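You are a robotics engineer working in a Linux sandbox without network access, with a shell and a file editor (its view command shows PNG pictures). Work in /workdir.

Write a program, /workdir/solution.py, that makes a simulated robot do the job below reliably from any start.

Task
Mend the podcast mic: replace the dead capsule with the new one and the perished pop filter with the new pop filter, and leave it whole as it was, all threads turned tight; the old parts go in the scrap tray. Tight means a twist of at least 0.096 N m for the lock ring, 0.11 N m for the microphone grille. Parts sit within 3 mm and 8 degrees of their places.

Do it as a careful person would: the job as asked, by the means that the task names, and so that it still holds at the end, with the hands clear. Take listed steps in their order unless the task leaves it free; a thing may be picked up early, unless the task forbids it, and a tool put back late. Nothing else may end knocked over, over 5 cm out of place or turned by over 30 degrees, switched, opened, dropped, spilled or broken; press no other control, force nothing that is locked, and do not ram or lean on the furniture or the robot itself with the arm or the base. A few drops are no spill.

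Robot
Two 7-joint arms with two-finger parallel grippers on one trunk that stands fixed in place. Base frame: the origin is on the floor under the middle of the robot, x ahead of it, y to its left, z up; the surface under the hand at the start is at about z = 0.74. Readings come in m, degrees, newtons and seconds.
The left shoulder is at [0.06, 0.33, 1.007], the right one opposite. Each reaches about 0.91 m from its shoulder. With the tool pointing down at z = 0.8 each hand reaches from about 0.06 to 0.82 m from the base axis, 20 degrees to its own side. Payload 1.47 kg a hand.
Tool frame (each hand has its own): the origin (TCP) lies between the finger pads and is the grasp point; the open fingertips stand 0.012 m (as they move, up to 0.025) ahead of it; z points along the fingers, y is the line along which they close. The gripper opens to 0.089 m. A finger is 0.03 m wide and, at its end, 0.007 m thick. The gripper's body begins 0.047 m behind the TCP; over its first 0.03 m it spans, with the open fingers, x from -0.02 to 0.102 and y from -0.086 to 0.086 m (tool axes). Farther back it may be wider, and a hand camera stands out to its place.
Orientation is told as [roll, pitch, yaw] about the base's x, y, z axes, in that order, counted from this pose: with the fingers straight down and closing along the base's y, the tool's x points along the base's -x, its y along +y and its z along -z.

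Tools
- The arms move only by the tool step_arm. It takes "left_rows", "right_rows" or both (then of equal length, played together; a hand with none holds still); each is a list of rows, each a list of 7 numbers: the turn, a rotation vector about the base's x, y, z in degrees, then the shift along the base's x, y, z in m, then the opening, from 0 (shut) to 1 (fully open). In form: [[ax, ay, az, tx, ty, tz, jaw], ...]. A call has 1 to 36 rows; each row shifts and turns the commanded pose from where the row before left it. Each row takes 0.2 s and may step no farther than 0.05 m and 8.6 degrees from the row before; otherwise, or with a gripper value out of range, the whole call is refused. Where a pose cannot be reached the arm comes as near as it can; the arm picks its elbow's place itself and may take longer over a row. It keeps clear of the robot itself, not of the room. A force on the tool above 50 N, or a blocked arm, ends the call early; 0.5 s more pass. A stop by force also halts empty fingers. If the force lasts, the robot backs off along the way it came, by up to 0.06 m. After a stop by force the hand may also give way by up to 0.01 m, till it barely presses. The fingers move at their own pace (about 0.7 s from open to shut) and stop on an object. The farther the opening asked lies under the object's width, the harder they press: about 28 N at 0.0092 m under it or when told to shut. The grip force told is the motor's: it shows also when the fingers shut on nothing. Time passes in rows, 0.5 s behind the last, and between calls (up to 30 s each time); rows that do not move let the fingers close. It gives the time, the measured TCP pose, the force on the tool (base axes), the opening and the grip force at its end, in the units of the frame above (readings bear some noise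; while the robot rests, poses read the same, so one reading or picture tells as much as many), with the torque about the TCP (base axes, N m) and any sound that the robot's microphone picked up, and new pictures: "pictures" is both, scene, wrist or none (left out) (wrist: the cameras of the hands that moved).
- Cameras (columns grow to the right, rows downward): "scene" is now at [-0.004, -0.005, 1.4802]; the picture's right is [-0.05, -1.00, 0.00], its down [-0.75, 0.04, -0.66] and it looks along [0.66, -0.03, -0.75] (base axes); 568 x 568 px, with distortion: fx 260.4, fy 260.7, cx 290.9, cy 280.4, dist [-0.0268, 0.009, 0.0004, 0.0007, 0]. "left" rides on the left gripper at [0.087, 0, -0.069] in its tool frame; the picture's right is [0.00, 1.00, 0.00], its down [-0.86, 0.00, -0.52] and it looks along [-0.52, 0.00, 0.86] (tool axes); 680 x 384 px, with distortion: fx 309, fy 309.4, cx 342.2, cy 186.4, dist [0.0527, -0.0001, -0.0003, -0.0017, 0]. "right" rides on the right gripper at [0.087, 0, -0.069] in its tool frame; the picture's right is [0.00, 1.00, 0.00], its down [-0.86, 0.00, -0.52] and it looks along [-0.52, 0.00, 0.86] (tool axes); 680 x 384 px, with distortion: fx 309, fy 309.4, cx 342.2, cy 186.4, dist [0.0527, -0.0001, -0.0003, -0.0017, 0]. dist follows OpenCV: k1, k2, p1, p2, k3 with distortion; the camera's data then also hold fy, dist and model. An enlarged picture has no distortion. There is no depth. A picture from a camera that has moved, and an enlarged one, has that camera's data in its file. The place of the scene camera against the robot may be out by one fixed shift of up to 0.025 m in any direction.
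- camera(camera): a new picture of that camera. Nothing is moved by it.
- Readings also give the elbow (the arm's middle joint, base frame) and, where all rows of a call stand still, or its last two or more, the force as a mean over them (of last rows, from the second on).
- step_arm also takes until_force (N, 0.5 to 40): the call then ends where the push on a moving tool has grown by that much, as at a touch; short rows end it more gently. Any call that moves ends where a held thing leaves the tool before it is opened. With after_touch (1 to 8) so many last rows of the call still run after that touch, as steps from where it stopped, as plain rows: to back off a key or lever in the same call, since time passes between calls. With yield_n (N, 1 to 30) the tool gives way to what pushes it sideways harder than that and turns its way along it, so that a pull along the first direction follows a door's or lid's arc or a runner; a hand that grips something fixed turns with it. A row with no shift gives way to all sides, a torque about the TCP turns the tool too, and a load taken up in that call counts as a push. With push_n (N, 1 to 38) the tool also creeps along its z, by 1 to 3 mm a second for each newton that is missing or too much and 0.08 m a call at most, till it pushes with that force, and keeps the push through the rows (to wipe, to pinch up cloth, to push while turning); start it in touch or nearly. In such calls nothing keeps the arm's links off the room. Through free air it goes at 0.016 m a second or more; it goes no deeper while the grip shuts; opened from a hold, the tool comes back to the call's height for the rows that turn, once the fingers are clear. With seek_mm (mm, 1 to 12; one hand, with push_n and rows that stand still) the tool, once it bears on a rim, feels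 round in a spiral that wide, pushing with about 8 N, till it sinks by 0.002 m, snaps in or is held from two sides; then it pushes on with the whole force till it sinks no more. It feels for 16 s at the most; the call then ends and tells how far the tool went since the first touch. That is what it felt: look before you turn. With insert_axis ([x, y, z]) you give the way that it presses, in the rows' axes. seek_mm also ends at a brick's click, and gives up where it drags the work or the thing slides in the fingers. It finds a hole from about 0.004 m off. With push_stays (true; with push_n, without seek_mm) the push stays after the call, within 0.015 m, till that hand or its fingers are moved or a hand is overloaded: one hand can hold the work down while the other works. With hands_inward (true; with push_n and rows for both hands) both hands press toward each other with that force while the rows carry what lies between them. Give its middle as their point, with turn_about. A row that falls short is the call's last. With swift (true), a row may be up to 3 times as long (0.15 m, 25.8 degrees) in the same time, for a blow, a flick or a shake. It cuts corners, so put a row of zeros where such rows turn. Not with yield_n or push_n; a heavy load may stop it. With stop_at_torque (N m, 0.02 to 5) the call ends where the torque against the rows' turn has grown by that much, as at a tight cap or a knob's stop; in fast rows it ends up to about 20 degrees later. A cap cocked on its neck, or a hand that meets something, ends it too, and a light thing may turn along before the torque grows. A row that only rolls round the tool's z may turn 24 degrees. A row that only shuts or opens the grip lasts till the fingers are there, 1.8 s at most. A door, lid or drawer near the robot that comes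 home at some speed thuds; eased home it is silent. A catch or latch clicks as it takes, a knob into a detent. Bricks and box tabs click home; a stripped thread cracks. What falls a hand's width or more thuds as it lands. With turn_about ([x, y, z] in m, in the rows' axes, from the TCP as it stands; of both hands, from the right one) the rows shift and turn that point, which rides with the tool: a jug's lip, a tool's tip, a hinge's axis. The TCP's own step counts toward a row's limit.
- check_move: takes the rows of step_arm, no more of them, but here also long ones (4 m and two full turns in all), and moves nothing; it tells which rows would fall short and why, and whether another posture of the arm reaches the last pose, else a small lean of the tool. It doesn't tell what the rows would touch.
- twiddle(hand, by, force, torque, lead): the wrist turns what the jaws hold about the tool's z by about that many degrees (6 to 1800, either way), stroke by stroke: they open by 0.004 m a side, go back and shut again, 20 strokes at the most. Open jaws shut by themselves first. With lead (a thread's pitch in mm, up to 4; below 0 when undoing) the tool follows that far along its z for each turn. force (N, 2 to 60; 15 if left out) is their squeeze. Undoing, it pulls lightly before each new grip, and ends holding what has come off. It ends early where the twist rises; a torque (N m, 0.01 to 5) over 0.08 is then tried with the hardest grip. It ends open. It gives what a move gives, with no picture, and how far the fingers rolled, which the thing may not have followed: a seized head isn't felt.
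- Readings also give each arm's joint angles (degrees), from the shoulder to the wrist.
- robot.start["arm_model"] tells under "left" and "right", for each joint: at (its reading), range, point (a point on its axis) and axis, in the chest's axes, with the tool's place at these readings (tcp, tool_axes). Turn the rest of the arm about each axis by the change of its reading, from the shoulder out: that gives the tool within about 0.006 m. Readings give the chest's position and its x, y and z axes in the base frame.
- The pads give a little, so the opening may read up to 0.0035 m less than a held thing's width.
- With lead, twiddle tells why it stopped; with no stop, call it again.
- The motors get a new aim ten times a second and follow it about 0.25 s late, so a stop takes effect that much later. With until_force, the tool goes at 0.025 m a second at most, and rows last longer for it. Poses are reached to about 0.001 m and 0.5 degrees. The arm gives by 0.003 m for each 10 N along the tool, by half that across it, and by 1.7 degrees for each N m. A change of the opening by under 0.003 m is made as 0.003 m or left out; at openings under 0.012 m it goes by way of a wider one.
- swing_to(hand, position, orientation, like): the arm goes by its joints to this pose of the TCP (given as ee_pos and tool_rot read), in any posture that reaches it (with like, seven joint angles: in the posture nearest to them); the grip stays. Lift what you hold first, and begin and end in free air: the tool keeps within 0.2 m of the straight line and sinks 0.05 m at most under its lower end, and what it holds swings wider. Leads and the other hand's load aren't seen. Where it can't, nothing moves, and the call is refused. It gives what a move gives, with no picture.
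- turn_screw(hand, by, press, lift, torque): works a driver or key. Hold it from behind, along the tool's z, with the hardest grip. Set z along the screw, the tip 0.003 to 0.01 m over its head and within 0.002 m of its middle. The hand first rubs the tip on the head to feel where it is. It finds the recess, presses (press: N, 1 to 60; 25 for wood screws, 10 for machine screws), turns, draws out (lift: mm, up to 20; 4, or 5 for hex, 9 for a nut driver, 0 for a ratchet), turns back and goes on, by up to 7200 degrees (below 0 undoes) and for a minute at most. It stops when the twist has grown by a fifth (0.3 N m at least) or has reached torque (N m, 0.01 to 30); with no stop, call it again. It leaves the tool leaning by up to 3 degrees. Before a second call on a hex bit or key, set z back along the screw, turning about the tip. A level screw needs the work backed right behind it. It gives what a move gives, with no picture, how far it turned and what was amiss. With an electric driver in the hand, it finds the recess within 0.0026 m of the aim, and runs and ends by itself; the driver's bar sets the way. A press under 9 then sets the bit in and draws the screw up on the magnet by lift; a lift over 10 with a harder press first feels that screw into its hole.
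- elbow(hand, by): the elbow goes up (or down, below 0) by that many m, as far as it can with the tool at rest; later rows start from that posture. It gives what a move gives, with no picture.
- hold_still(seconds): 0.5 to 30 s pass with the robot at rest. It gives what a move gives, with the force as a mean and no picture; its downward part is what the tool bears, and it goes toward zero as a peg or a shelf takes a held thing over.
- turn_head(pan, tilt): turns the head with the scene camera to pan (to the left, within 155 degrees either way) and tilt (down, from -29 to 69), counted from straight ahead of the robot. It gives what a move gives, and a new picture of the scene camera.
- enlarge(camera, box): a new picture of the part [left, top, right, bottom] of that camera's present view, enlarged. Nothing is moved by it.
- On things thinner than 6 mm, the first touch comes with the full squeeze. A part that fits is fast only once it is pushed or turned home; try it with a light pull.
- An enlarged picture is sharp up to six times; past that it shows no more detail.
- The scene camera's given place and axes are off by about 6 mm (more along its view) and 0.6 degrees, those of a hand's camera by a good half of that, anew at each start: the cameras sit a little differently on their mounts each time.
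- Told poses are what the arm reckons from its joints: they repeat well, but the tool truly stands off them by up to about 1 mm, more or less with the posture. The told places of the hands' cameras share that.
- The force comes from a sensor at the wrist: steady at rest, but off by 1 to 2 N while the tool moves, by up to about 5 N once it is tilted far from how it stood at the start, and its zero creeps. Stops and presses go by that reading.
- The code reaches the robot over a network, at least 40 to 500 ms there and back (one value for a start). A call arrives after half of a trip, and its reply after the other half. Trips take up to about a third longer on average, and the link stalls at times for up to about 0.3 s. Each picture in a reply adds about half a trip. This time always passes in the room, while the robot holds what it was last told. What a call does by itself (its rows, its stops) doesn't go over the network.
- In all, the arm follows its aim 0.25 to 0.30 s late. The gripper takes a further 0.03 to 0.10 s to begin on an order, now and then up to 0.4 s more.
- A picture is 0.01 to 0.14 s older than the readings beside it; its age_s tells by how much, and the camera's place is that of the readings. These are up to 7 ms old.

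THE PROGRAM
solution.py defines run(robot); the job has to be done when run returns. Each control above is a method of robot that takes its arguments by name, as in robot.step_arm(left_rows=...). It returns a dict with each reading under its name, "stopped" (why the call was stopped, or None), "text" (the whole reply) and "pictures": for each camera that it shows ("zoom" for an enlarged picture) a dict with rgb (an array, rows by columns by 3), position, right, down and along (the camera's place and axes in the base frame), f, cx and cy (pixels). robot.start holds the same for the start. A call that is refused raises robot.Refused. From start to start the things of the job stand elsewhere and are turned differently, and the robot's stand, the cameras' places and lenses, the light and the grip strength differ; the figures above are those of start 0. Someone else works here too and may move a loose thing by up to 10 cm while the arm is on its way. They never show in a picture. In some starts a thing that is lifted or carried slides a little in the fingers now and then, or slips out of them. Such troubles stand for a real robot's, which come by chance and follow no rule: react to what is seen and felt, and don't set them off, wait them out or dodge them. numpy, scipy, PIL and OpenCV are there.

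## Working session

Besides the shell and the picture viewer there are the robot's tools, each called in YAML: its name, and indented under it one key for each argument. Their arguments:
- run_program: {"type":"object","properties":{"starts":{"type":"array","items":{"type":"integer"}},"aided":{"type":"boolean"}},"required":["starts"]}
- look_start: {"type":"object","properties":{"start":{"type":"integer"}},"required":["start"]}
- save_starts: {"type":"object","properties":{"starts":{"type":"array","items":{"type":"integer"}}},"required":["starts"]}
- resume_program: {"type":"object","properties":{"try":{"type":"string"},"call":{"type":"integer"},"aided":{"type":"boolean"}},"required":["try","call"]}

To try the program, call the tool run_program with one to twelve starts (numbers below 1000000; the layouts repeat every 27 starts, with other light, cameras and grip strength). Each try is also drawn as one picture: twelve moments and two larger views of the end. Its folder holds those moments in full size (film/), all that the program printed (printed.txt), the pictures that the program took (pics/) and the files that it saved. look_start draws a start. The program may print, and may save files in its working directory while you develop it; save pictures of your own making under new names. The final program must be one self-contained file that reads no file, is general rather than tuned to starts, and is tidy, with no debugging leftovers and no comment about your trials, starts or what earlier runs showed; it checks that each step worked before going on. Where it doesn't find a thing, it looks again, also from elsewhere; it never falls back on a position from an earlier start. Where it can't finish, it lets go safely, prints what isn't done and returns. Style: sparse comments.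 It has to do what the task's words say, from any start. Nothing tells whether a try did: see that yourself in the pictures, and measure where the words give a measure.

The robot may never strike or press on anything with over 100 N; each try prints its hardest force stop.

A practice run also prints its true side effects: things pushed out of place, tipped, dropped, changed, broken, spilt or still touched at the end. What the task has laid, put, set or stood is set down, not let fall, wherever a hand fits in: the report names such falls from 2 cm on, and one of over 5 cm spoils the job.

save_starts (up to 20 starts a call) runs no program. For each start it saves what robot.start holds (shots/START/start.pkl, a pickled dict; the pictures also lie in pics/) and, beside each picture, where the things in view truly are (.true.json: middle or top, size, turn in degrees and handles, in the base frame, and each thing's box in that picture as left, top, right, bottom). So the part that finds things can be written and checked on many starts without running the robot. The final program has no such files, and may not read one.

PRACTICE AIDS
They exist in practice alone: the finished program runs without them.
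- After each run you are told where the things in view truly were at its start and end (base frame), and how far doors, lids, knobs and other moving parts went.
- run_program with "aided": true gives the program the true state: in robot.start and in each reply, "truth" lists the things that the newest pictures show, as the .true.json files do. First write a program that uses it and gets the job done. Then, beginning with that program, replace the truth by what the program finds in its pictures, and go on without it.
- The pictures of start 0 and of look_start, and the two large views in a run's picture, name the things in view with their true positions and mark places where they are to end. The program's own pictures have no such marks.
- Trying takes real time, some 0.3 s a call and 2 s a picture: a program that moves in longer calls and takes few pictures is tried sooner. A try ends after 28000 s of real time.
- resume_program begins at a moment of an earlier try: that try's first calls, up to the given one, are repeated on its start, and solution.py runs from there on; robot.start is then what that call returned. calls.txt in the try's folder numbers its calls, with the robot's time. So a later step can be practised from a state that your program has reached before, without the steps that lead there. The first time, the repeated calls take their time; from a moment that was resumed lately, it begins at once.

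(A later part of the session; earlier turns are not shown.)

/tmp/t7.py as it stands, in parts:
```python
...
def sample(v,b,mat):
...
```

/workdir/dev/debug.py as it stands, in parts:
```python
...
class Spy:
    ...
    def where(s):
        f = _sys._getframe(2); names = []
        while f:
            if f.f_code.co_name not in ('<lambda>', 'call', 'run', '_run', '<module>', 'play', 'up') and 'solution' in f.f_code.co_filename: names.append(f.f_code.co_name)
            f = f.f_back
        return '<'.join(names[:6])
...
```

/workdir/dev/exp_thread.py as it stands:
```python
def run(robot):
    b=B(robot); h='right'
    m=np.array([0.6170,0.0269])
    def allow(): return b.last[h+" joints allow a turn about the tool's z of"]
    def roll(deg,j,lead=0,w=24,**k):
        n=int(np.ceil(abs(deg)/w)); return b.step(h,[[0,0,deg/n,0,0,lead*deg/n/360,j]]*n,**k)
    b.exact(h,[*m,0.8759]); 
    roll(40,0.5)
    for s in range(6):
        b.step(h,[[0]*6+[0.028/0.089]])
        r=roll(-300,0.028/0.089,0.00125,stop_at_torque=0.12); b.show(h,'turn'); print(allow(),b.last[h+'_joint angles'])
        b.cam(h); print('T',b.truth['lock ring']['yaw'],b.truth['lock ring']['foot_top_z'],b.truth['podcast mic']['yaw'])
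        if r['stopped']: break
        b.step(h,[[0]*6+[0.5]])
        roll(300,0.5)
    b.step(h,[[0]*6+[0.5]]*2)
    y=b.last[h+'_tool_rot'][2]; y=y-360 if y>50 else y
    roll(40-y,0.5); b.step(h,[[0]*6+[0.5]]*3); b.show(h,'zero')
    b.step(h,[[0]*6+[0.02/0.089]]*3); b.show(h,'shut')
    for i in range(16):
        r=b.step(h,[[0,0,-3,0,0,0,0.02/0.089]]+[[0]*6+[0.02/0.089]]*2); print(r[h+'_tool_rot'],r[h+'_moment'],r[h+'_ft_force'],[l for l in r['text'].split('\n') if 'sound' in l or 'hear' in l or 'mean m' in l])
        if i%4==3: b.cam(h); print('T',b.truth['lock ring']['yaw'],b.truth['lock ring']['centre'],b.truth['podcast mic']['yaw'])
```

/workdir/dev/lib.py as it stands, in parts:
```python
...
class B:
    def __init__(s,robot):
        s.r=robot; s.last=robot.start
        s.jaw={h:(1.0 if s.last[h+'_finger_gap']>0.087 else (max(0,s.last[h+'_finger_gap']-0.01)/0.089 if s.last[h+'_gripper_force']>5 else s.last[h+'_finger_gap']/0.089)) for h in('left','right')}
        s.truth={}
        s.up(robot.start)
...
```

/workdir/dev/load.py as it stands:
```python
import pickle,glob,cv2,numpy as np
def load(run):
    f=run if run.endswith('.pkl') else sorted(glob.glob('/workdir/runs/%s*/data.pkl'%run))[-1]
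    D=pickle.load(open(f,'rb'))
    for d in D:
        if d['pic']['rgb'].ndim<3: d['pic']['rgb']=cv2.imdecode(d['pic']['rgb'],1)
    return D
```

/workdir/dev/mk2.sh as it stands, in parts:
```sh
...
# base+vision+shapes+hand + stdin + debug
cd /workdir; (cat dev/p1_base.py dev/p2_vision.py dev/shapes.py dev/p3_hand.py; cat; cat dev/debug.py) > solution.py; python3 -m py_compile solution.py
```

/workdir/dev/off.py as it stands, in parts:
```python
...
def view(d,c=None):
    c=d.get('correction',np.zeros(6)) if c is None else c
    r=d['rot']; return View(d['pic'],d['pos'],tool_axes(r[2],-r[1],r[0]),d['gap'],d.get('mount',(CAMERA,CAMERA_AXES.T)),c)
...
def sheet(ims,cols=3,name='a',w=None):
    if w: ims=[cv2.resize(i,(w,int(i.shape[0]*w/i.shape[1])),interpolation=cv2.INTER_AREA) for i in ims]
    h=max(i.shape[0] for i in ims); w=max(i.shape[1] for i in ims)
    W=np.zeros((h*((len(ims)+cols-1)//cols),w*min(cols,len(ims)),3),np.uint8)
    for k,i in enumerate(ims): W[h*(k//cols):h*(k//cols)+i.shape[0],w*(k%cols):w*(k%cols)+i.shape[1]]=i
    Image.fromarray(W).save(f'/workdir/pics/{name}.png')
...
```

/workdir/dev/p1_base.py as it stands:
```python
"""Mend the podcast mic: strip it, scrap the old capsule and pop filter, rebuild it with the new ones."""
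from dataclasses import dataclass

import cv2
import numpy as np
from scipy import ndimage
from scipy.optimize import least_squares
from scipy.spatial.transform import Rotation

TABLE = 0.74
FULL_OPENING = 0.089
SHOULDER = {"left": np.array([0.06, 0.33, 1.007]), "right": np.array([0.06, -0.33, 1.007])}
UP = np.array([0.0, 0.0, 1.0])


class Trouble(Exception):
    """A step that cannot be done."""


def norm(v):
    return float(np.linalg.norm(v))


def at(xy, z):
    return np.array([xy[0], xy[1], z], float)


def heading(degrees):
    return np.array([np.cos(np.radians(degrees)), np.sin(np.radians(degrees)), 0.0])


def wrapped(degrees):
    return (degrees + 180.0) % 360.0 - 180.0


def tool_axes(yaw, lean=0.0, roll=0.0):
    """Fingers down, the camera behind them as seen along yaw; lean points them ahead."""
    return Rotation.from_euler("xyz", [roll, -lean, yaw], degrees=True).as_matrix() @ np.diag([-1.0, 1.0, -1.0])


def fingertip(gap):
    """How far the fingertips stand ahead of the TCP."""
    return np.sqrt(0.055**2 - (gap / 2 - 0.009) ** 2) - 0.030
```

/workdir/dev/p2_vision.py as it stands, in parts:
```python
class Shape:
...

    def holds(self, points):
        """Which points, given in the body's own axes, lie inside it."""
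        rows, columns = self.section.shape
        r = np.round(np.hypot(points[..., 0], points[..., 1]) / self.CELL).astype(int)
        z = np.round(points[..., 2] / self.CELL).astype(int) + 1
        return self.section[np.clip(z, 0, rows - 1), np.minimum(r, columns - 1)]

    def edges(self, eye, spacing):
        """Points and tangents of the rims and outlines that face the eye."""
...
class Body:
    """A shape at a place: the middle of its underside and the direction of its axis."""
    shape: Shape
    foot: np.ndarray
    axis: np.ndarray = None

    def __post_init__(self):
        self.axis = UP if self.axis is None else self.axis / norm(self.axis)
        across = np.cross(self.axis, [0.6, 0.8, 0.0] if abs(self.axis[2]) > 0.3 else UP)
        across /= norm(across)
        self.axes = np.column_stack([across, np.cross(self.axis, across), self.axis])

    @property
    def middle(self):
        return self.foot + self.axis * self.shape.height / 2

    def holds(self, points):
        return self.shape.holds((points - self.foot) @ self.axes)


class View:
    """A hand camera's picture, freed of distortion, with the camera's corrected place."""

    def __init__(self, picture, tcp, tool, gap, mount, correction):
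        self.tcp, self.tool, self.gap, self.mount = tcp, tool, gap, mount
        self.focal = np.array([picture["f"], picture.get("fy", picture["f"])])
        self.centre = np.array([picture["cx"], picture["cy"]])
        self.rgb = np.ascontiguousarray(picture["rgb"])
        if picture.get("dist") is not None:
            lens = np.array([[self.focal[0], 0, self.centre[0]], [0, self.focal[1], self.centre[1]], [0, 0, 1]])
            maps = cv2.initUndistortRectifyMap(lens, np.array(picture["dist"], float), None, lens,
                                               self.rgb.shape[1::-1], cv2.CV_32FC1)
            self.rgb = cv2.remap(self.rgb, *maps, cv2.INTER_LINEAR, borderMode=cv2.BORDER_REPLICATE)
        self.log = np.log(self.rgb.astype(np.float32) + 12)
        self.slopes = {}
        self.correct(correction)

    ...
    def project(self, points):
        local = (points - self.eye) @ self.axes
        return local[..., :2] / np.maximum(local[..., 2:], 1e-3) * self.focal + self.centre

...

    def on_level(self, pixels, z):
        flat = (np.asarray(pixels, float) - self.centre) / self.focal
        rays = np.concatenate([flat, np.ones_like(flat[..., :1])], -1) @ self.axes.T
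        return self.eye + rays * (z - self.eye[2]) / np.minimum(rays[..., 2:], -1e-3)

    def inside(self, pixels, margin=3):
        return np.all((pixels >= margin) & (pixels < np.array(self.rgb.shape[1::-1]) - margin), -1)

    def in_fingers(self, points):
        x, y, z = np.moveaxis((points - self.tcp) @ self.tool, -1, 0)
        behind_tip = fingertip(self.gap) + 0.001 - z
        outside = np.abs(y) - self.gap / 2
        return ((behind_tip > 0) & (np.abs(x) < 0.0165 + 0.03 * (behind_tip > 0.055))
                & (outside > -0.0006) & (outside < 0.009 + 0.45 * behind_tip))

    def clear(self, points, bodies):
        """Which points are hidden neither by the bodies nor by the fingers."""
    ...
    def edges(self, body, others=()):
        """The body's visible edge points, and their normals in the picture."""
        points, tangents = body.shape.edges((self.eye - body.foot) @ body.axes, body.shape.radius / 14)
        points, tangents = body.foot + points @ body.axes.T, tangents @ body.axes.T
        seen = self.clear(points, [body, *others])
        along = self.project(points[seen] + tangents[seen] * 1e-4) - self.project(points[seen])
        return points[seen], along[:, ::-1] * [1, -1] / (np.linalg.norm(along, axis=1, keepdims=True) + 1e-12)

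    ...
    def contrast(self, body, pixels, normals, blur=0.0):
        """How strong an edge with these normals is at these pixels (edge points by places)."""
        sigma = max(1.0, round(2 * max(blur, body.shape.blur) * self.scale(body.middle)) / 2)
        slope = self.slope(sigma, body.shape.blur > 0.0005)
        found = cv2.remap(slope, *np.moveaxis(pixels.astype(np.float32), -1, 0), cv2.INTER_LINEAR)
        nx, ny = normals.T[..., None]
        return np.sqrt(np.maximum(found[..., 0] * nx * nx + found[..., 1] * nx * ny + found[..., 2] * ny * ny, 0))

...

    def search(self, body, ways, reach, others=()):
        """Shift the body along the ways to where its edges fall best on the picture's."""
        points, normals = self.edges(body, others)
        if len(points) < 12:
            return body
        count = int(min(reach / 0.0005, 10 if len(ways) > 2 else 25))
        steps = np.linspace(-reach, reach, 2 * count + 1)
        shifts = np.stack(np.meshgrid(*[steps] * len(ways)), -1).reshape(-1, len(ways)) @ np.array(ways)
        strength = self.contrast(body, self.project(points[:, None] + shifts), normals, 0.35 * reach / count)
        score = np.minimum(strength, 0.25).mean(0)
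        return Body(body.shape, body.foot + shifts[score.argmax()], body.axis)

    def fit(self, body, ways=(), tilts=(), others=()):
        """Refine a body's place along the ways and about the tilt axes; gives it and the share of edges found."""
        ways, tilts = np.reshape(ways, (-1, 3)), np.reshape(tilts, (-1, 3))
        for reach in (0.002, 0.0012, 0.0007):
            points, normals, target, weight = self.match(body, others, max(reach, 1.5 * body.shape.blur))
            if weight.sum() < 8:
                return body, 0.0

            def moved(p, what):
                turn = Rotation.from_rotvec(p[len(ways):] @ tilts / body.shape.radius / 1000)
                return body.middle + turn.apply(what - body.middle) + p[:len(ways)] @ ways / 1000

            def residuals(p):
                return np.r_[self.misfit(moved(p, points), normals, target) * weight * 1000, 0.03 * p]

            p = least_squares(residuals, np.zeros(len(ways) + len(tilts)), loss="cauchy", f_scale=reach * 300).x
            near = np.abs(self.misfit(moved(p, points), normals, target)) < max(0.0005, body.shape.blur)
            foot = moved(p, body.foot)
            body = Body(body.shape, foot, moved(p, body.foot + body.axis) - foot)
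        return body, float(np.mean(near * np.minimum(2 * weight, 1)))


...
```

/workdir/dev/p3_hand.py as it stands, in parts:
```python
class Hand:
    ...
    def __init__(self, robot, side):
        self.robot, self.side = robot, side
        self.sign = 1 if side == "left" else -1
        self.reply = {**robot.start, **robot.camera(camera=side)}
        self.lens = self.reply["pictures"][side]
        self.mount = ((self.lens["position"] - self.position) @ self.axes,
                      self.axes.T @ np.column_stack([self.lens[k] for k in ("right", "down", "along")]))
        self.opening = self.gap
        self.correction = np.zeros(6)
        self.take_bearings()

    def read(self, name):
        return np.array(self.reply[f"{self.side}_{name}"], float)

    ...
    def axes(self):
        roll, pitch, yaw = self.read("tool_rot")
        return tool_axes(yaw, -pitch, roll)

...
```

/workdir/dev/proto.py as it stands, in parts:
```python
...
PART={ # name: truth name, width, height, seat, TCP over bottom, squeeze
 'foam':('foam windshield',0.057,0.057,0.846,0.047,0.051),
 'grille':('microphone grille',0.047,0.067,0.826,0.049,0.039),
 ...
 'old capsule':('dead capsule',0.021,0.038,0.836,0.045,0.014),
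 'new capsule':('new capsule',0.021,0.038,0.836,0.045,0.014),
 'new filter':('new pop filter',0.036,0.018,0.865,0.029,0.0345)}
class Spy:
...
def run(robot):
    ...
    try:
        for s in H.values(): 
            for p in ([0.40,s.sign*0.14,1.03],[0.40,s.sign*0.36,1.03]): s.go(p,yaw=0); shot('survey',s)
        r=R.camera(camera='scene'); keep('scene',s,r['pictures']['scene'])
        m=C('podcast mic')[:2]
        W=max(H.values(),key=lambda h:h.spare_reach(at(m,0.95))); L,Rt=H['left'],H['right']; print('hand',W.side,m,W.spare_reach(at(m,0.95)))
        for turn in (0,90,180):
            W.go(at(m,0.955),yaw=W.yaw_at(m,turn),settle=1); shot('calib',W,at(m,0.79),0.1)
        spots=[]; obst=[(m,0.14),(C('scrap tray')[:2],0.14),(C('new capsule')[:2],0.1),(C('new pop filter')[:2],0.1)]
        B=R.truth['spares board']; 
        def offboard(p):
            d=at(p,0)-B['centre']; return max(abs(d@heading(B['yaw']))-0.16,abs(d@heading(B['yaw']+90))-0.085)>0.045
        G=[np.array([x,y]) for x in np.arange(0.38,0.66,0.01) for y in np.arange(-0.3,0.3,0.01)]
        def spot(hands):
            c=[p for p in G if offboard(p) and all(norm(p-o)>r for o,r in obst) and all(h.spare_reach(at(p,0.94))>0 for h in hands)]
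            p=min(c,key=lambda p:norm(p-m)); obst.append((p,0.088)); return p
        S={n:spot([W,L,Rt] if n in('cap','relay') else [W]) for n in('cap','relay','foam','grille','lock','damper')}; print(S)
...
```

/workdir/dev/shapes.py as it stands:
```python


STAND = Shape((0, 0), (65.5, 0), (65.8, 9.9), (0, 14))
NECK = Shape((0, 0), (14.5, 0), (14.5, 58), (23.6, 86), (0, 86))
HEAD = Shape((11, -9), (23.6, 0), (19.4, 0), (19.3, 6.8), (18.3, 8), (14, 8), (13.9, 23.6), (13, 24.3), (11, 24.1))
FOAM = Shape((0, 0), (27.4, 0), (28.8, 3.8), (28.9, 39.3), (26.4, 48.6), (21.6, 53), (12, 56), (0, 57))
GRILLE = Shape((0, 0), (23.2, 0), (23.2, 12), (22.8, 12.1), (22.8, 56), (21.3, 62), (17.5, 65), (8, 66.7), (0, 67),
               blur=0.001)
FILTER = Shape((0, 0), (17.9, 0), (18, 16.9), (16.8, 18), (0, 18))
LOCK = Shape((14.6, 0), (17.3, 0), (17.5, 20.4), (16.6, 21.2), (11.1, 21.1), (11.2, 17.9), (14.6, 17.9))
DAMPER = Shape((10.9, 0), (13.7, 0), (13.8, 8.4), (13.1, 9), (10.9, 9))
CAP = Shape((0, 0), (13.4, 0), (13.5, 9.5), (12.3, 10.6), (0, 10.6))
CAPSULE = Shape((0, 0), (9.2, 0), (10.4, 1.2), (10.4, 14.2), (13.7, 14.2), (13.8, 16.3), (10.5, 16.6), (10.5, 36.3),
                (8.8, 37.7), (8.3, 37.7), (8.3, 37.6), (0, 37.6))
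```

```bash
cd /workdir; python3 - <<'EOF'
s=open('dev/p2_vision.py').read()
s=s.replace('''    def holds(self, points):
        return self.shape.holds((points - self.foot) @ self.axes)
''','''    @property
    def tilt(self):
        return float(np.degrees(np.arccos(np.clip(self.axis[2], -1, 1))))

    def holds(self, points):
        return self.shape.holds((points - self.foot) @ self.axes)

    def skin(self, grown=0.0, shares=(0.0,)):
        """Points all round it: on its rims, or at these shares of the way from each rim to the next."""
        corners, angles = self.shape.corners, np.linspace(0, 2 * np.pi, 16, endpoint=False)
        sides = np.roll(corners, -1, 0) - corners
        wide = (np.linalg.norm(sides, axis=1) > 0.0025) | (shares == (0.0,))
        r, z = np.concatenate([(corners + s * sides + grown * self.shape.normals)[wide] for s in shares]).T
        local = np.stack([np.outer(r, np.cos(angles)), np.outer(r, np.sin(angles)), np.outer(z, np.ones(16))], -1)
        return self.foot + local.reshape(-1, 3) @ self.axes.T

    def shifted(self, shift):
        return Body(self.shape, self.foot + shift, self.axis)
''')
old=s[s.index("    def search(self"):s.index("    def fit(self")]
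s=s.replace(old,'''    def search(self, body, ways, reach, others=(), count=1):
        """The places, shifted along the ways, where the body's edges fall best on the picture's."""
        points, normals = self.edges(body, others)
        if len(points) < 12:
            return [body]
        half = int(min(reach / 0.0005, 10 if len(ways) > 2 else 25))
        steps = np.linspace(-reach, reach, 2 * half + 1)
        shifts = np.stack(np.meshgrid(*[steps] * len(ways)), -1).reshape(-1, len(ways)) @ np.array(ways)
        strength = self.contrast(body, self.project(points[:, None] + shifts), normals, 0.35 * reach / half)
        score = np.minimum(strength, 0.25).mean(0)
        found = []
        while len(found) < count and score.max() > 0:
            best = shifts[score.argmax()]
            found.append(body.shifted(best))
            score[np.linalg.norm(shifts - best, axis=1) < max(0.003, 3 * reach / half)] = 0
        return found or [body]

    def locate(self, body, ways, reach, others=(), also=(), tilts=(), count=3):
        """The best fit within reach along the ways; it may also shift along `also` and tilt."""
        fits = [self.fit(b, [*ways, *also], tilts, others) for b in [body] + self.search(body, ways, reach, others, count)]
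        return max(fits, key=lambda fit: fit[1] - 2 * norm(fit[0].foot - body.foot))

''')
s=s.replace('''            near = np.abs(self.misfit(moved(p, points), normals, target)) < max(0.0005, body.shape.blur)
''','''            near = np.exp(-(self.misfit(moved(p, points), normals, target) / (0.0004 + body.shape.blur)) ** 2)
''')
s=s.replace('''        self.slopes = {}
''','''        red, green, blue = np.moveaxis(cv2.GaussianBlur(self.log, (0, 0), 1.0), -1, 0)
        self.colours = np.dstack([red - green, blue - green, (red + green + blue) / 3])
        self.slopes = {}
''')
s=s.replace('''    def in_fingers(self, points):''','''    def sample(self, points, hiding=()):
        """The colours at the points; not a number where the fingers or these bodies are in front."""
        hidden = np.zeros(self.rgb.shape[:2], np.uint8)
        fingers = [self.tcp + finger_points(self.gap, side) @ self.tool.T for side in (-1, 1)]
        for skin in fingers + [body.skin(0.003) for body in hiding]:
            skin = skin[(skin - self.eye) @ self.axes[:, 2] > 0.02]
            if len(skin) > 2:
                cv2.fillConvexPoly(hidden, cv2.convexHull(self.project(skin).astype(np.int32)), 1)
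        pixels = np.round(self.project(points))
        inside = self.inside(pixels)
        column, row = np.moveaxis(pixels * inside[..., None], -1, 0).astype(int)
        seen = inside & (cv2.dilate(hidden, np.ones((7, 7), np.uint8))[row, column] == 0)
        return np.where(seen[..., None], self.colours[row, column], np.nan)

    def colours_of(self, body, others=()):
        points = body.skin(0.0002, (0.25, 0.5, 0.75))
        colours = self.sample(points[self.clear(points, [body, *others])])
        return colours[~np.isnan(colours[:, 0])]

    def in_fingers(self, points):''')
s=s.replace('''    def on_level(self, pixels, z):
        flat = (np.asarray(pixels, float) - self.centre) / self.focal
        rays = np.concatenate([flat, np.ones_like(flat[..., :1])], -1) @ self.axes.T
        return self.eye + rays * (z - self.eye[2]) / np.minimum(rays[..., 2:], -1e-3)

''','')
s+='''

def likeness(colours, wanted):
    """0 to 1: how like the wanted colour these are. Both count from the mat's colour."""
    hue = np.array(wanted[:2])
    along = colours[..., :2] @ hue / (hue @ hue)
    aside = np.linalg.norm(colours[..., :2] - along[..., None] * hue, axis=-1) / (0.05 + 0.2 * norm(hue))
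    paler = np.maximum(1 - along, (along - 1) / 2) / 0.45
    return np.nan_to_num(np.exp(-(aside**2 + paler**2 + ((colours[..., 2] - wanted[2]) / 0.7) ** 2) ** 2 / 2))


def is_mat(colours):
    return (np.abs(colours[..., 0]) < 0.08) & (np.abs(colours[..., 1]) < 0.14) & (np.abs(colours[..., 2] + 0.2) < 0.8)


def grid_at(z):
    return np.dstack([GRID, np.full(GRID.shape[:2], z)])


def spots(view, mat, part, z, hiding=()):
    """Places on the level z that stand out in the part's colour and size, as (score, xy), best first."""
    like = likeness(view.sample(grid_at(z), hiding) - mat, part.colour).astype(np.float32)
    size = part.shape.radius / GRID_STEP
    score = cv2.GaussianBlur(like, (0, 0), 0.6 * size) - 1.3 * cv2.GaussianBlur(like, (0, 0), 2.5 * size)
    peaks = (score == ndimage.maximum_filter(score, int(3 * size))) & (score > 0.1)
    return sorted(zip(score[peaks], GRID[peaks]), key=lambda spot: -spot[0])


def tray_in(view, mat, hiding=()):
    """The scrap tray as (misfit, middle, direction of its long side), or None."""
    colours = view.sample(grid_at(TABLE + 0.018), hiding) - mat
    labels, count = ndimage.label(ndimage.binary_opening(likeness(colours, TRAY_COLOUR) > 0.2, iterations=2))
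    found = []
    for label in range(1, count + 1):
        cells = GRID[labels == label].astype(np.float32)
        middle, sides, angle = cv2.minAreaRect(cells)
        misfit = norm(np.sort(sides)[::-1] - TRAY_SIZE) + 0.03 * (1 - len(cells) * GRID_STEP**2 / np.prod(TRAY_SIZE))
        if misfit < 0.04:
            found.append((misfit, np.array(middle), heading(angle + 90 * (sides[1] > sides[0]))[:2]))
    return min(found, key=lambda tray: tray[0], default=None)
'''
open('dev/p2_vision.py','w').write(s)
s=open('dev/p1_base.py').read()
s=s.replace('UP = np.array([0.0, 0.0, 1.0])\n','''UP = np.array([0.0, 0.0, 1.0])
LEVEL = np.eye(3)[:2]
GRID_STEP = 0.003
GRID = np.stack(np.meshgrid(np.arange(0.27, 0.90, GRID_STEP), np.arange(-0.63, 0.63, GRID_STEP), indexing="ij"), -1)
TRAY_SIZE = np.array([0.15, 0.12])
TRAY_COLOUR = (1.1, 0.1, -0.65)
''')
s+='''

def finger_points(gap, side):
    """Points round one finger, in the tool's axes."""
    tip = fingertip(gap)
    return np.array([(x, side * (gap / 2 + thickness), z)
                     for z in np.linspace(tip, -0.047, 6) for x in (-0.016, 0, 0.016)
                     for thickness in (0, 0.008 + 0.45 * (tip - z))])
'''
open('dev/p1_base.py','w').write(s)
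s=open('dev/shapes.py').read()
s+='''

@dataclass(eq=False)
class Part:
    name: str
    shape: Shape
    colour: tuple      # log of red by green, of blue by green and of brightness, less the mat's
    seat: float        # height of its underside on the mic
    hold: float        # how far above its underside the TCP grips it
    squeeze: float     # the opening asked for
    pitch: float = 0.0
    body: Body = None  # where it was last seen


def parts():
    return (Part("foam windshield", FOAM, (0.33, -1.1, -0.25), 0.846, 0.047, 0.0515),
            Part("grille", GRILLE, (0.08, 0.05, -0.2), 0.826, 0.047, 0.039, pitch=0.001),
            Part("perished pop filter", FILTER, (0.3, -0.28, -0.5), 0.865, 0.0275, 0.029),
            Part("resonator cap", CAP, (0.09, 0.03, 0.35), 0.8663, 0.0262, 0.021),
            Part("lock ring", LOCK, (0.08, 0.04, -0.35), 0.844, 0.028, 0.028, pitch=0.00125),
            Part("damping ring", DAMPER, (-0.5, -0.39, -0.6), 0.8526, 0.0265, 0.022),
            Part("dead capsule", CAPSULE, (0.13, 0.03, -0.85), 0.836, 0.045, 0.014),
            Part("new capsule", CAPSULE, (0.47, -1.0, -0.7), 0.836, 0.045, 0.014),
            Part("new pop filter", FILTER, (-0.36, 0.45, -0.5), 0.865, 0.031, 0.0345))
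'''
open('dev/shapes.py','w').write(s)
EOF
cat > /tmp/t8.py <<'EOF'
exec(open('/workdir/dev/off.py').read())
import pickle
P={p.name:p for p in parts()}
def matof(v):
    return np.nanmedian(v.sample(grid_at(TABLE)[(abs(GRID[...,0]-.48)<.1)&(abs(GRID[...,1])<.45)]),0)
ims=[]
for s in range(20):
    S=pickle.load(open(f'/workdir/shots/{s}/start.pkl','rb')); T={}
    for f in glob.glob(f'/workdir/shots/{s}/pics/*.true.json'):
        t=json.load(open(f)); T.update({x['name']:x for x in (t['things'] if isinstance(t,dict) else t)})
    row=[]
    for side in SHOULDER:
        v=view(dict(pic=S['pictures'][side],pos=np.array(S[side+'_ee_pos']),rot=S[side+'_tool_rot'],gap=S[side+'_finger_gap'])); mat=matof(v)
        out='%d%s mat%s'%(s,side[0],mat)
        for n,z in (('foam windshield',.875),('new capsule',.762),('new pop filter',.757)):
            if side=='left' and n!='foam windshield': continue
            sp=spots(v,mat,P[n],z); c=np.array(T[n]['centre']); vis=not np.isnan(v.sample(c[None])[0,0])
            out+=' | %s%s '%(n[:7],'' if vis else '(hid)')+' '.join('%.2f@%.0f'%(a,norm(b-c[:2])*1000) for a,b in sp[:3])
        if side=='left' and 'scrap tray' in T:
            t=tray_in(v,mat); c=np.array(T['scrap tray']['centre']); out+=' tray %s '%(v.sample(c[None])[0]-mat)+(str(t) if t is None else '%.3f %s %.0f'%(t[0],(t[1]-c[:2])*1000,(np.degrees(np.arctan2(t[2][1],t[2][0]))-T['scrap tray']['yaw']+90)%180-90))
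        print(out)
        col=v.sample(grid_at(TABLE))-mat; row.append(np.where(np.isnan(col[...,0]),128,is_mat(col)*255))
    im=np.where(row[0]==128,row[1],np.where((row[1]==128),row[0],np.where(GRID[...,1]>0,row[0],row[1]))).astype(np.uint8)[::-1,::-1]; im=np.dstack([im]*3).copy(); cv2.putText(im,str(s),(3,14),0,.5,(255,0,0)); im[-int(.11/.003)]=(255,0,0); ims.append(im)
sheet(ims,4)
EOF
python3 /tmp/t8.py
```

```text
0l mat[ 0.05 -0.22  4.57] | foam wi(hid) 0.15@70 0.11@187 tray [ 1.17 -0.07 -0.66] 0.013 [ 4.42 -1.38] -1
0r mat[-0.01 -0.21  4.68] | foam wi 0.67@7 0.20@191 | new cap 0.63@314 0.58@2 0.46@403 | new pop 0.65@4
1l mat[-0.01 -0.22  4.65] | foam wi(hid) 0.41@31 0.11@143 tray [ 1.06  0.01 -0.37] 0.008 [0.78 1.  ] -0
1r mat[-0.02 -0.2   4.74] | foam wi(hid) 0.18@222 0.15@86 | new cap 0.67@208 0.62@7 0.60@312 | new pop 0.62@2
2l mat[-0.04 -0.19  4.7 ] | foam wi 0.60@18 0.13@146 0.13@139 tray [ 1.2  -0.04 -0.38] 0.015 [-5.5 -1. ] -2
2r mat[-0.04 -0.2   4.65] | foam wi(hid) 0.21@246 0.17@151 0.11@235 | new cap 0.65@10 0.21@386 0.19@429 | new pop 0.63@6
3l mat[ 0.01 -0.21  4.77] | foam wi(hid) 0.14@76 tray [ 1.02 -0.01 -0.35] 0.007 [-2.72  0.29] -1
3r mat[-0.04 -0.2   4.46] | foam wi(hid) 0.18@207 0.16@97 | new cap 0.64@307 0.57@9 0.51@489 | new pop 0.64@5
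4l mat[-0.04 -0.2   4.63] | foam wi 0.67@7 0.15@183 tray [ 1.12 -0.03 -0.69] 0.009 [ 2.92 -1.12] -1
4r mat[-0.01 -0.22  4.84] | foam wi(hid) 0.33@29 0.19@127 | new cap 0.66@323 0.61@0 0.50@338 | new pop 0.67@5
5l mat[ 0.   -0.19  4.47] | foam wi 0.68@2 0.16@181 tray [ 1.07 -0.   -0.2 ] 0.007 [-2.64 -2.86] 0
5r mat[ 0.05 -0.22  4.41] | foam wi 0.69@4 0.18@275 0.17@197 | new cap 0.65@331 0.60@3 0.59@499 | new pop 0.60@1
6l mat[ 0.   -0.22  4.63] | foam wi(hid) 0.37@40 0.16@166 tray [ 1.17 -0.05 -0.52] 0.011 [-8.55 -1.92] 1
6r mat[-0.05 -0.18  4.57] | foam wi(hid) 0.23@31 0.23@221 0.13@195 | new cap 0.62@5 0.44@216 | new pop 0.63@1
7l mat[-0.05 -0.16  4.57] | foam wi 0.67@10 0.17@186 tray [ 1.01  0.03 -0.26] 0.009 [-4.3  -0.31] 0
7r mat[-0.08 -0.15  4.56] | foam wi 0.68@10 0.21@232 0.13@410 | new cap 0.64@368 0.61@8 0.41@394 | new pop 0.65@4
8l mat[ 0.03 -0.22  4.57] | foam wi(hid) 0.18@185 0.16@137
8r mat[ 0.06 -0.23  4.51] | foam wi 0.68@4 0.20@173 0.18@159 | new cap 0.67@8 0.40@248 0.32@574 | new pop(hid) 0.14@19
9l mat[-0.02 -0.19  4.76] | foam wi(hid) 0.33@29 0.18@210 tray [ 1.13 -0.04 -0.58] 0.014 [-3.24 -3.42] -0
9r mat[-0.   -0.21  4.85] | foam wi(hid) 0.21@220 0.19@201 | new cap 0.63@4 0.30@173 0.12@132 | new pop 0.66@8
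10l mat[ 0.02 -0.23  4.49] | foam wi(hid) 0.12@173 0.11@91 tray [ 1.12 -0.03 -0.53] 0.012 [ 4.16 -8.59] -0
10r mat[-0.   -0.21  4.61] | foam wi(hid) 0.42@28 0.20@244 0.15@173 | new cap 0.65@12 0.49@270 0.31@174 | new pop 0.62@6
11l mat[-0.03 -0.21  4.58] | foam wi 0.64@12 0.17@168 tray [ 1.23 -0.06 -0.56] 0.012 [-1.31 -4.85] -0
11r mat[-0.02 -0.23  4.78] | foam wi(hid) 0.40@26 0.21@198 0.16@159 | new cap 0.63@6 0.58@281 0.46@269 | new pop 0.62@5
12l mat[ 0.03 -0.22  4.55] | foam wi 0.69@4 0.16@225 0.13@146 tray [ 1.15 -0.03 -0.39] 0.008 [-0.35 -6.45] -1
12r mat[ 0.   -0.23  4.35] | foam wi 0.69@2 0.19@207 | new cap 0.62@7 0.55@230 0.43@288 | new pop 0.64@5
13l mat[-0.02 -0.24  4.68] | foam wi(hid) 0.20@202
13r mat[-0.05 -0.22  4.73] | foam wi 0.69@4 0.20@185 0.16@190 | new cap 0.65@8 0.58@140 0.37@209 | new pop 0.64@5
14l mat[-0.   -0.19  4.43] | foam wi(hid) 0.21@28 0.13@189 0.12@110 tray [ 1.18 -0.07 -0.75] 0.012 [5.24 0.91] -0
14r mat[ 0.01 -0.2   4.59] | foam wi(hid) 0.20@208 | new cap 0.66@4 0.59@269 0.13@260 | new pop 0.66@8
15l mat[ 0.03 -0.24  4.49] | foam wi 0.68@5 0.17@188
15r mat[ 0.01 -0.22  4.63] | foam wi 0.68@1 0.21@197 0.18@180 | new cap 0.61@13 0.39@224 0.17@406 | new pop 0.65@5
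16l mat[ 0.02 -0.21  4.62] | foam wi 0.68@3 tray [ 1.05 -0.   -0.32] 0.006 [-0.25 -3.14] -1
16r mat[-0.02 -0.19  4.78] | foam wi 0.69@6 0.18@226 | new cap 0.64@270 0.47@6 0.41@257 | new pop 0.65@4
17l mat[-0.05 -0.2   4.65] | foam wi(hid) 0.11@144 tray [ 1.15 -0.06 -0.61] 0.015 [-3.46  1.43] -1
17r mat[ 0.03 -0.25  4.63] | foam wi 0.69@18 0.21@374 0.17@205 | new cap 0.43@12 0.36@413 0.21@495 | new pop 0.63@4
18l mat[-0.   -0.2   4.68] | foam wi 0.69@4 tray [ 1.11 -0.03 -0.45] 0.004 [-0.33  0.29] 0
18r mat[-0.03 -0.21  4.64] | foam wi 0.64@8 0.19@232 | new cap 0.61@247 0.58@12 0.37@159 | new pop 0.63@2
19l mat[-0.   -0.2   4.54] | foam wi(hid) 0.22@36 0.17@205 0.16@137 tray [ 1.1  -0.01 -0.44] 0.007 [-0.33 -2.76] 0
19r mat[ 0.   -0.2   4.52] | foam wi 0.57@26 0.21@199 0.16@191 | new cap 0.64@12 0.57@284 0.44@289 | new pop 0.62@9
```

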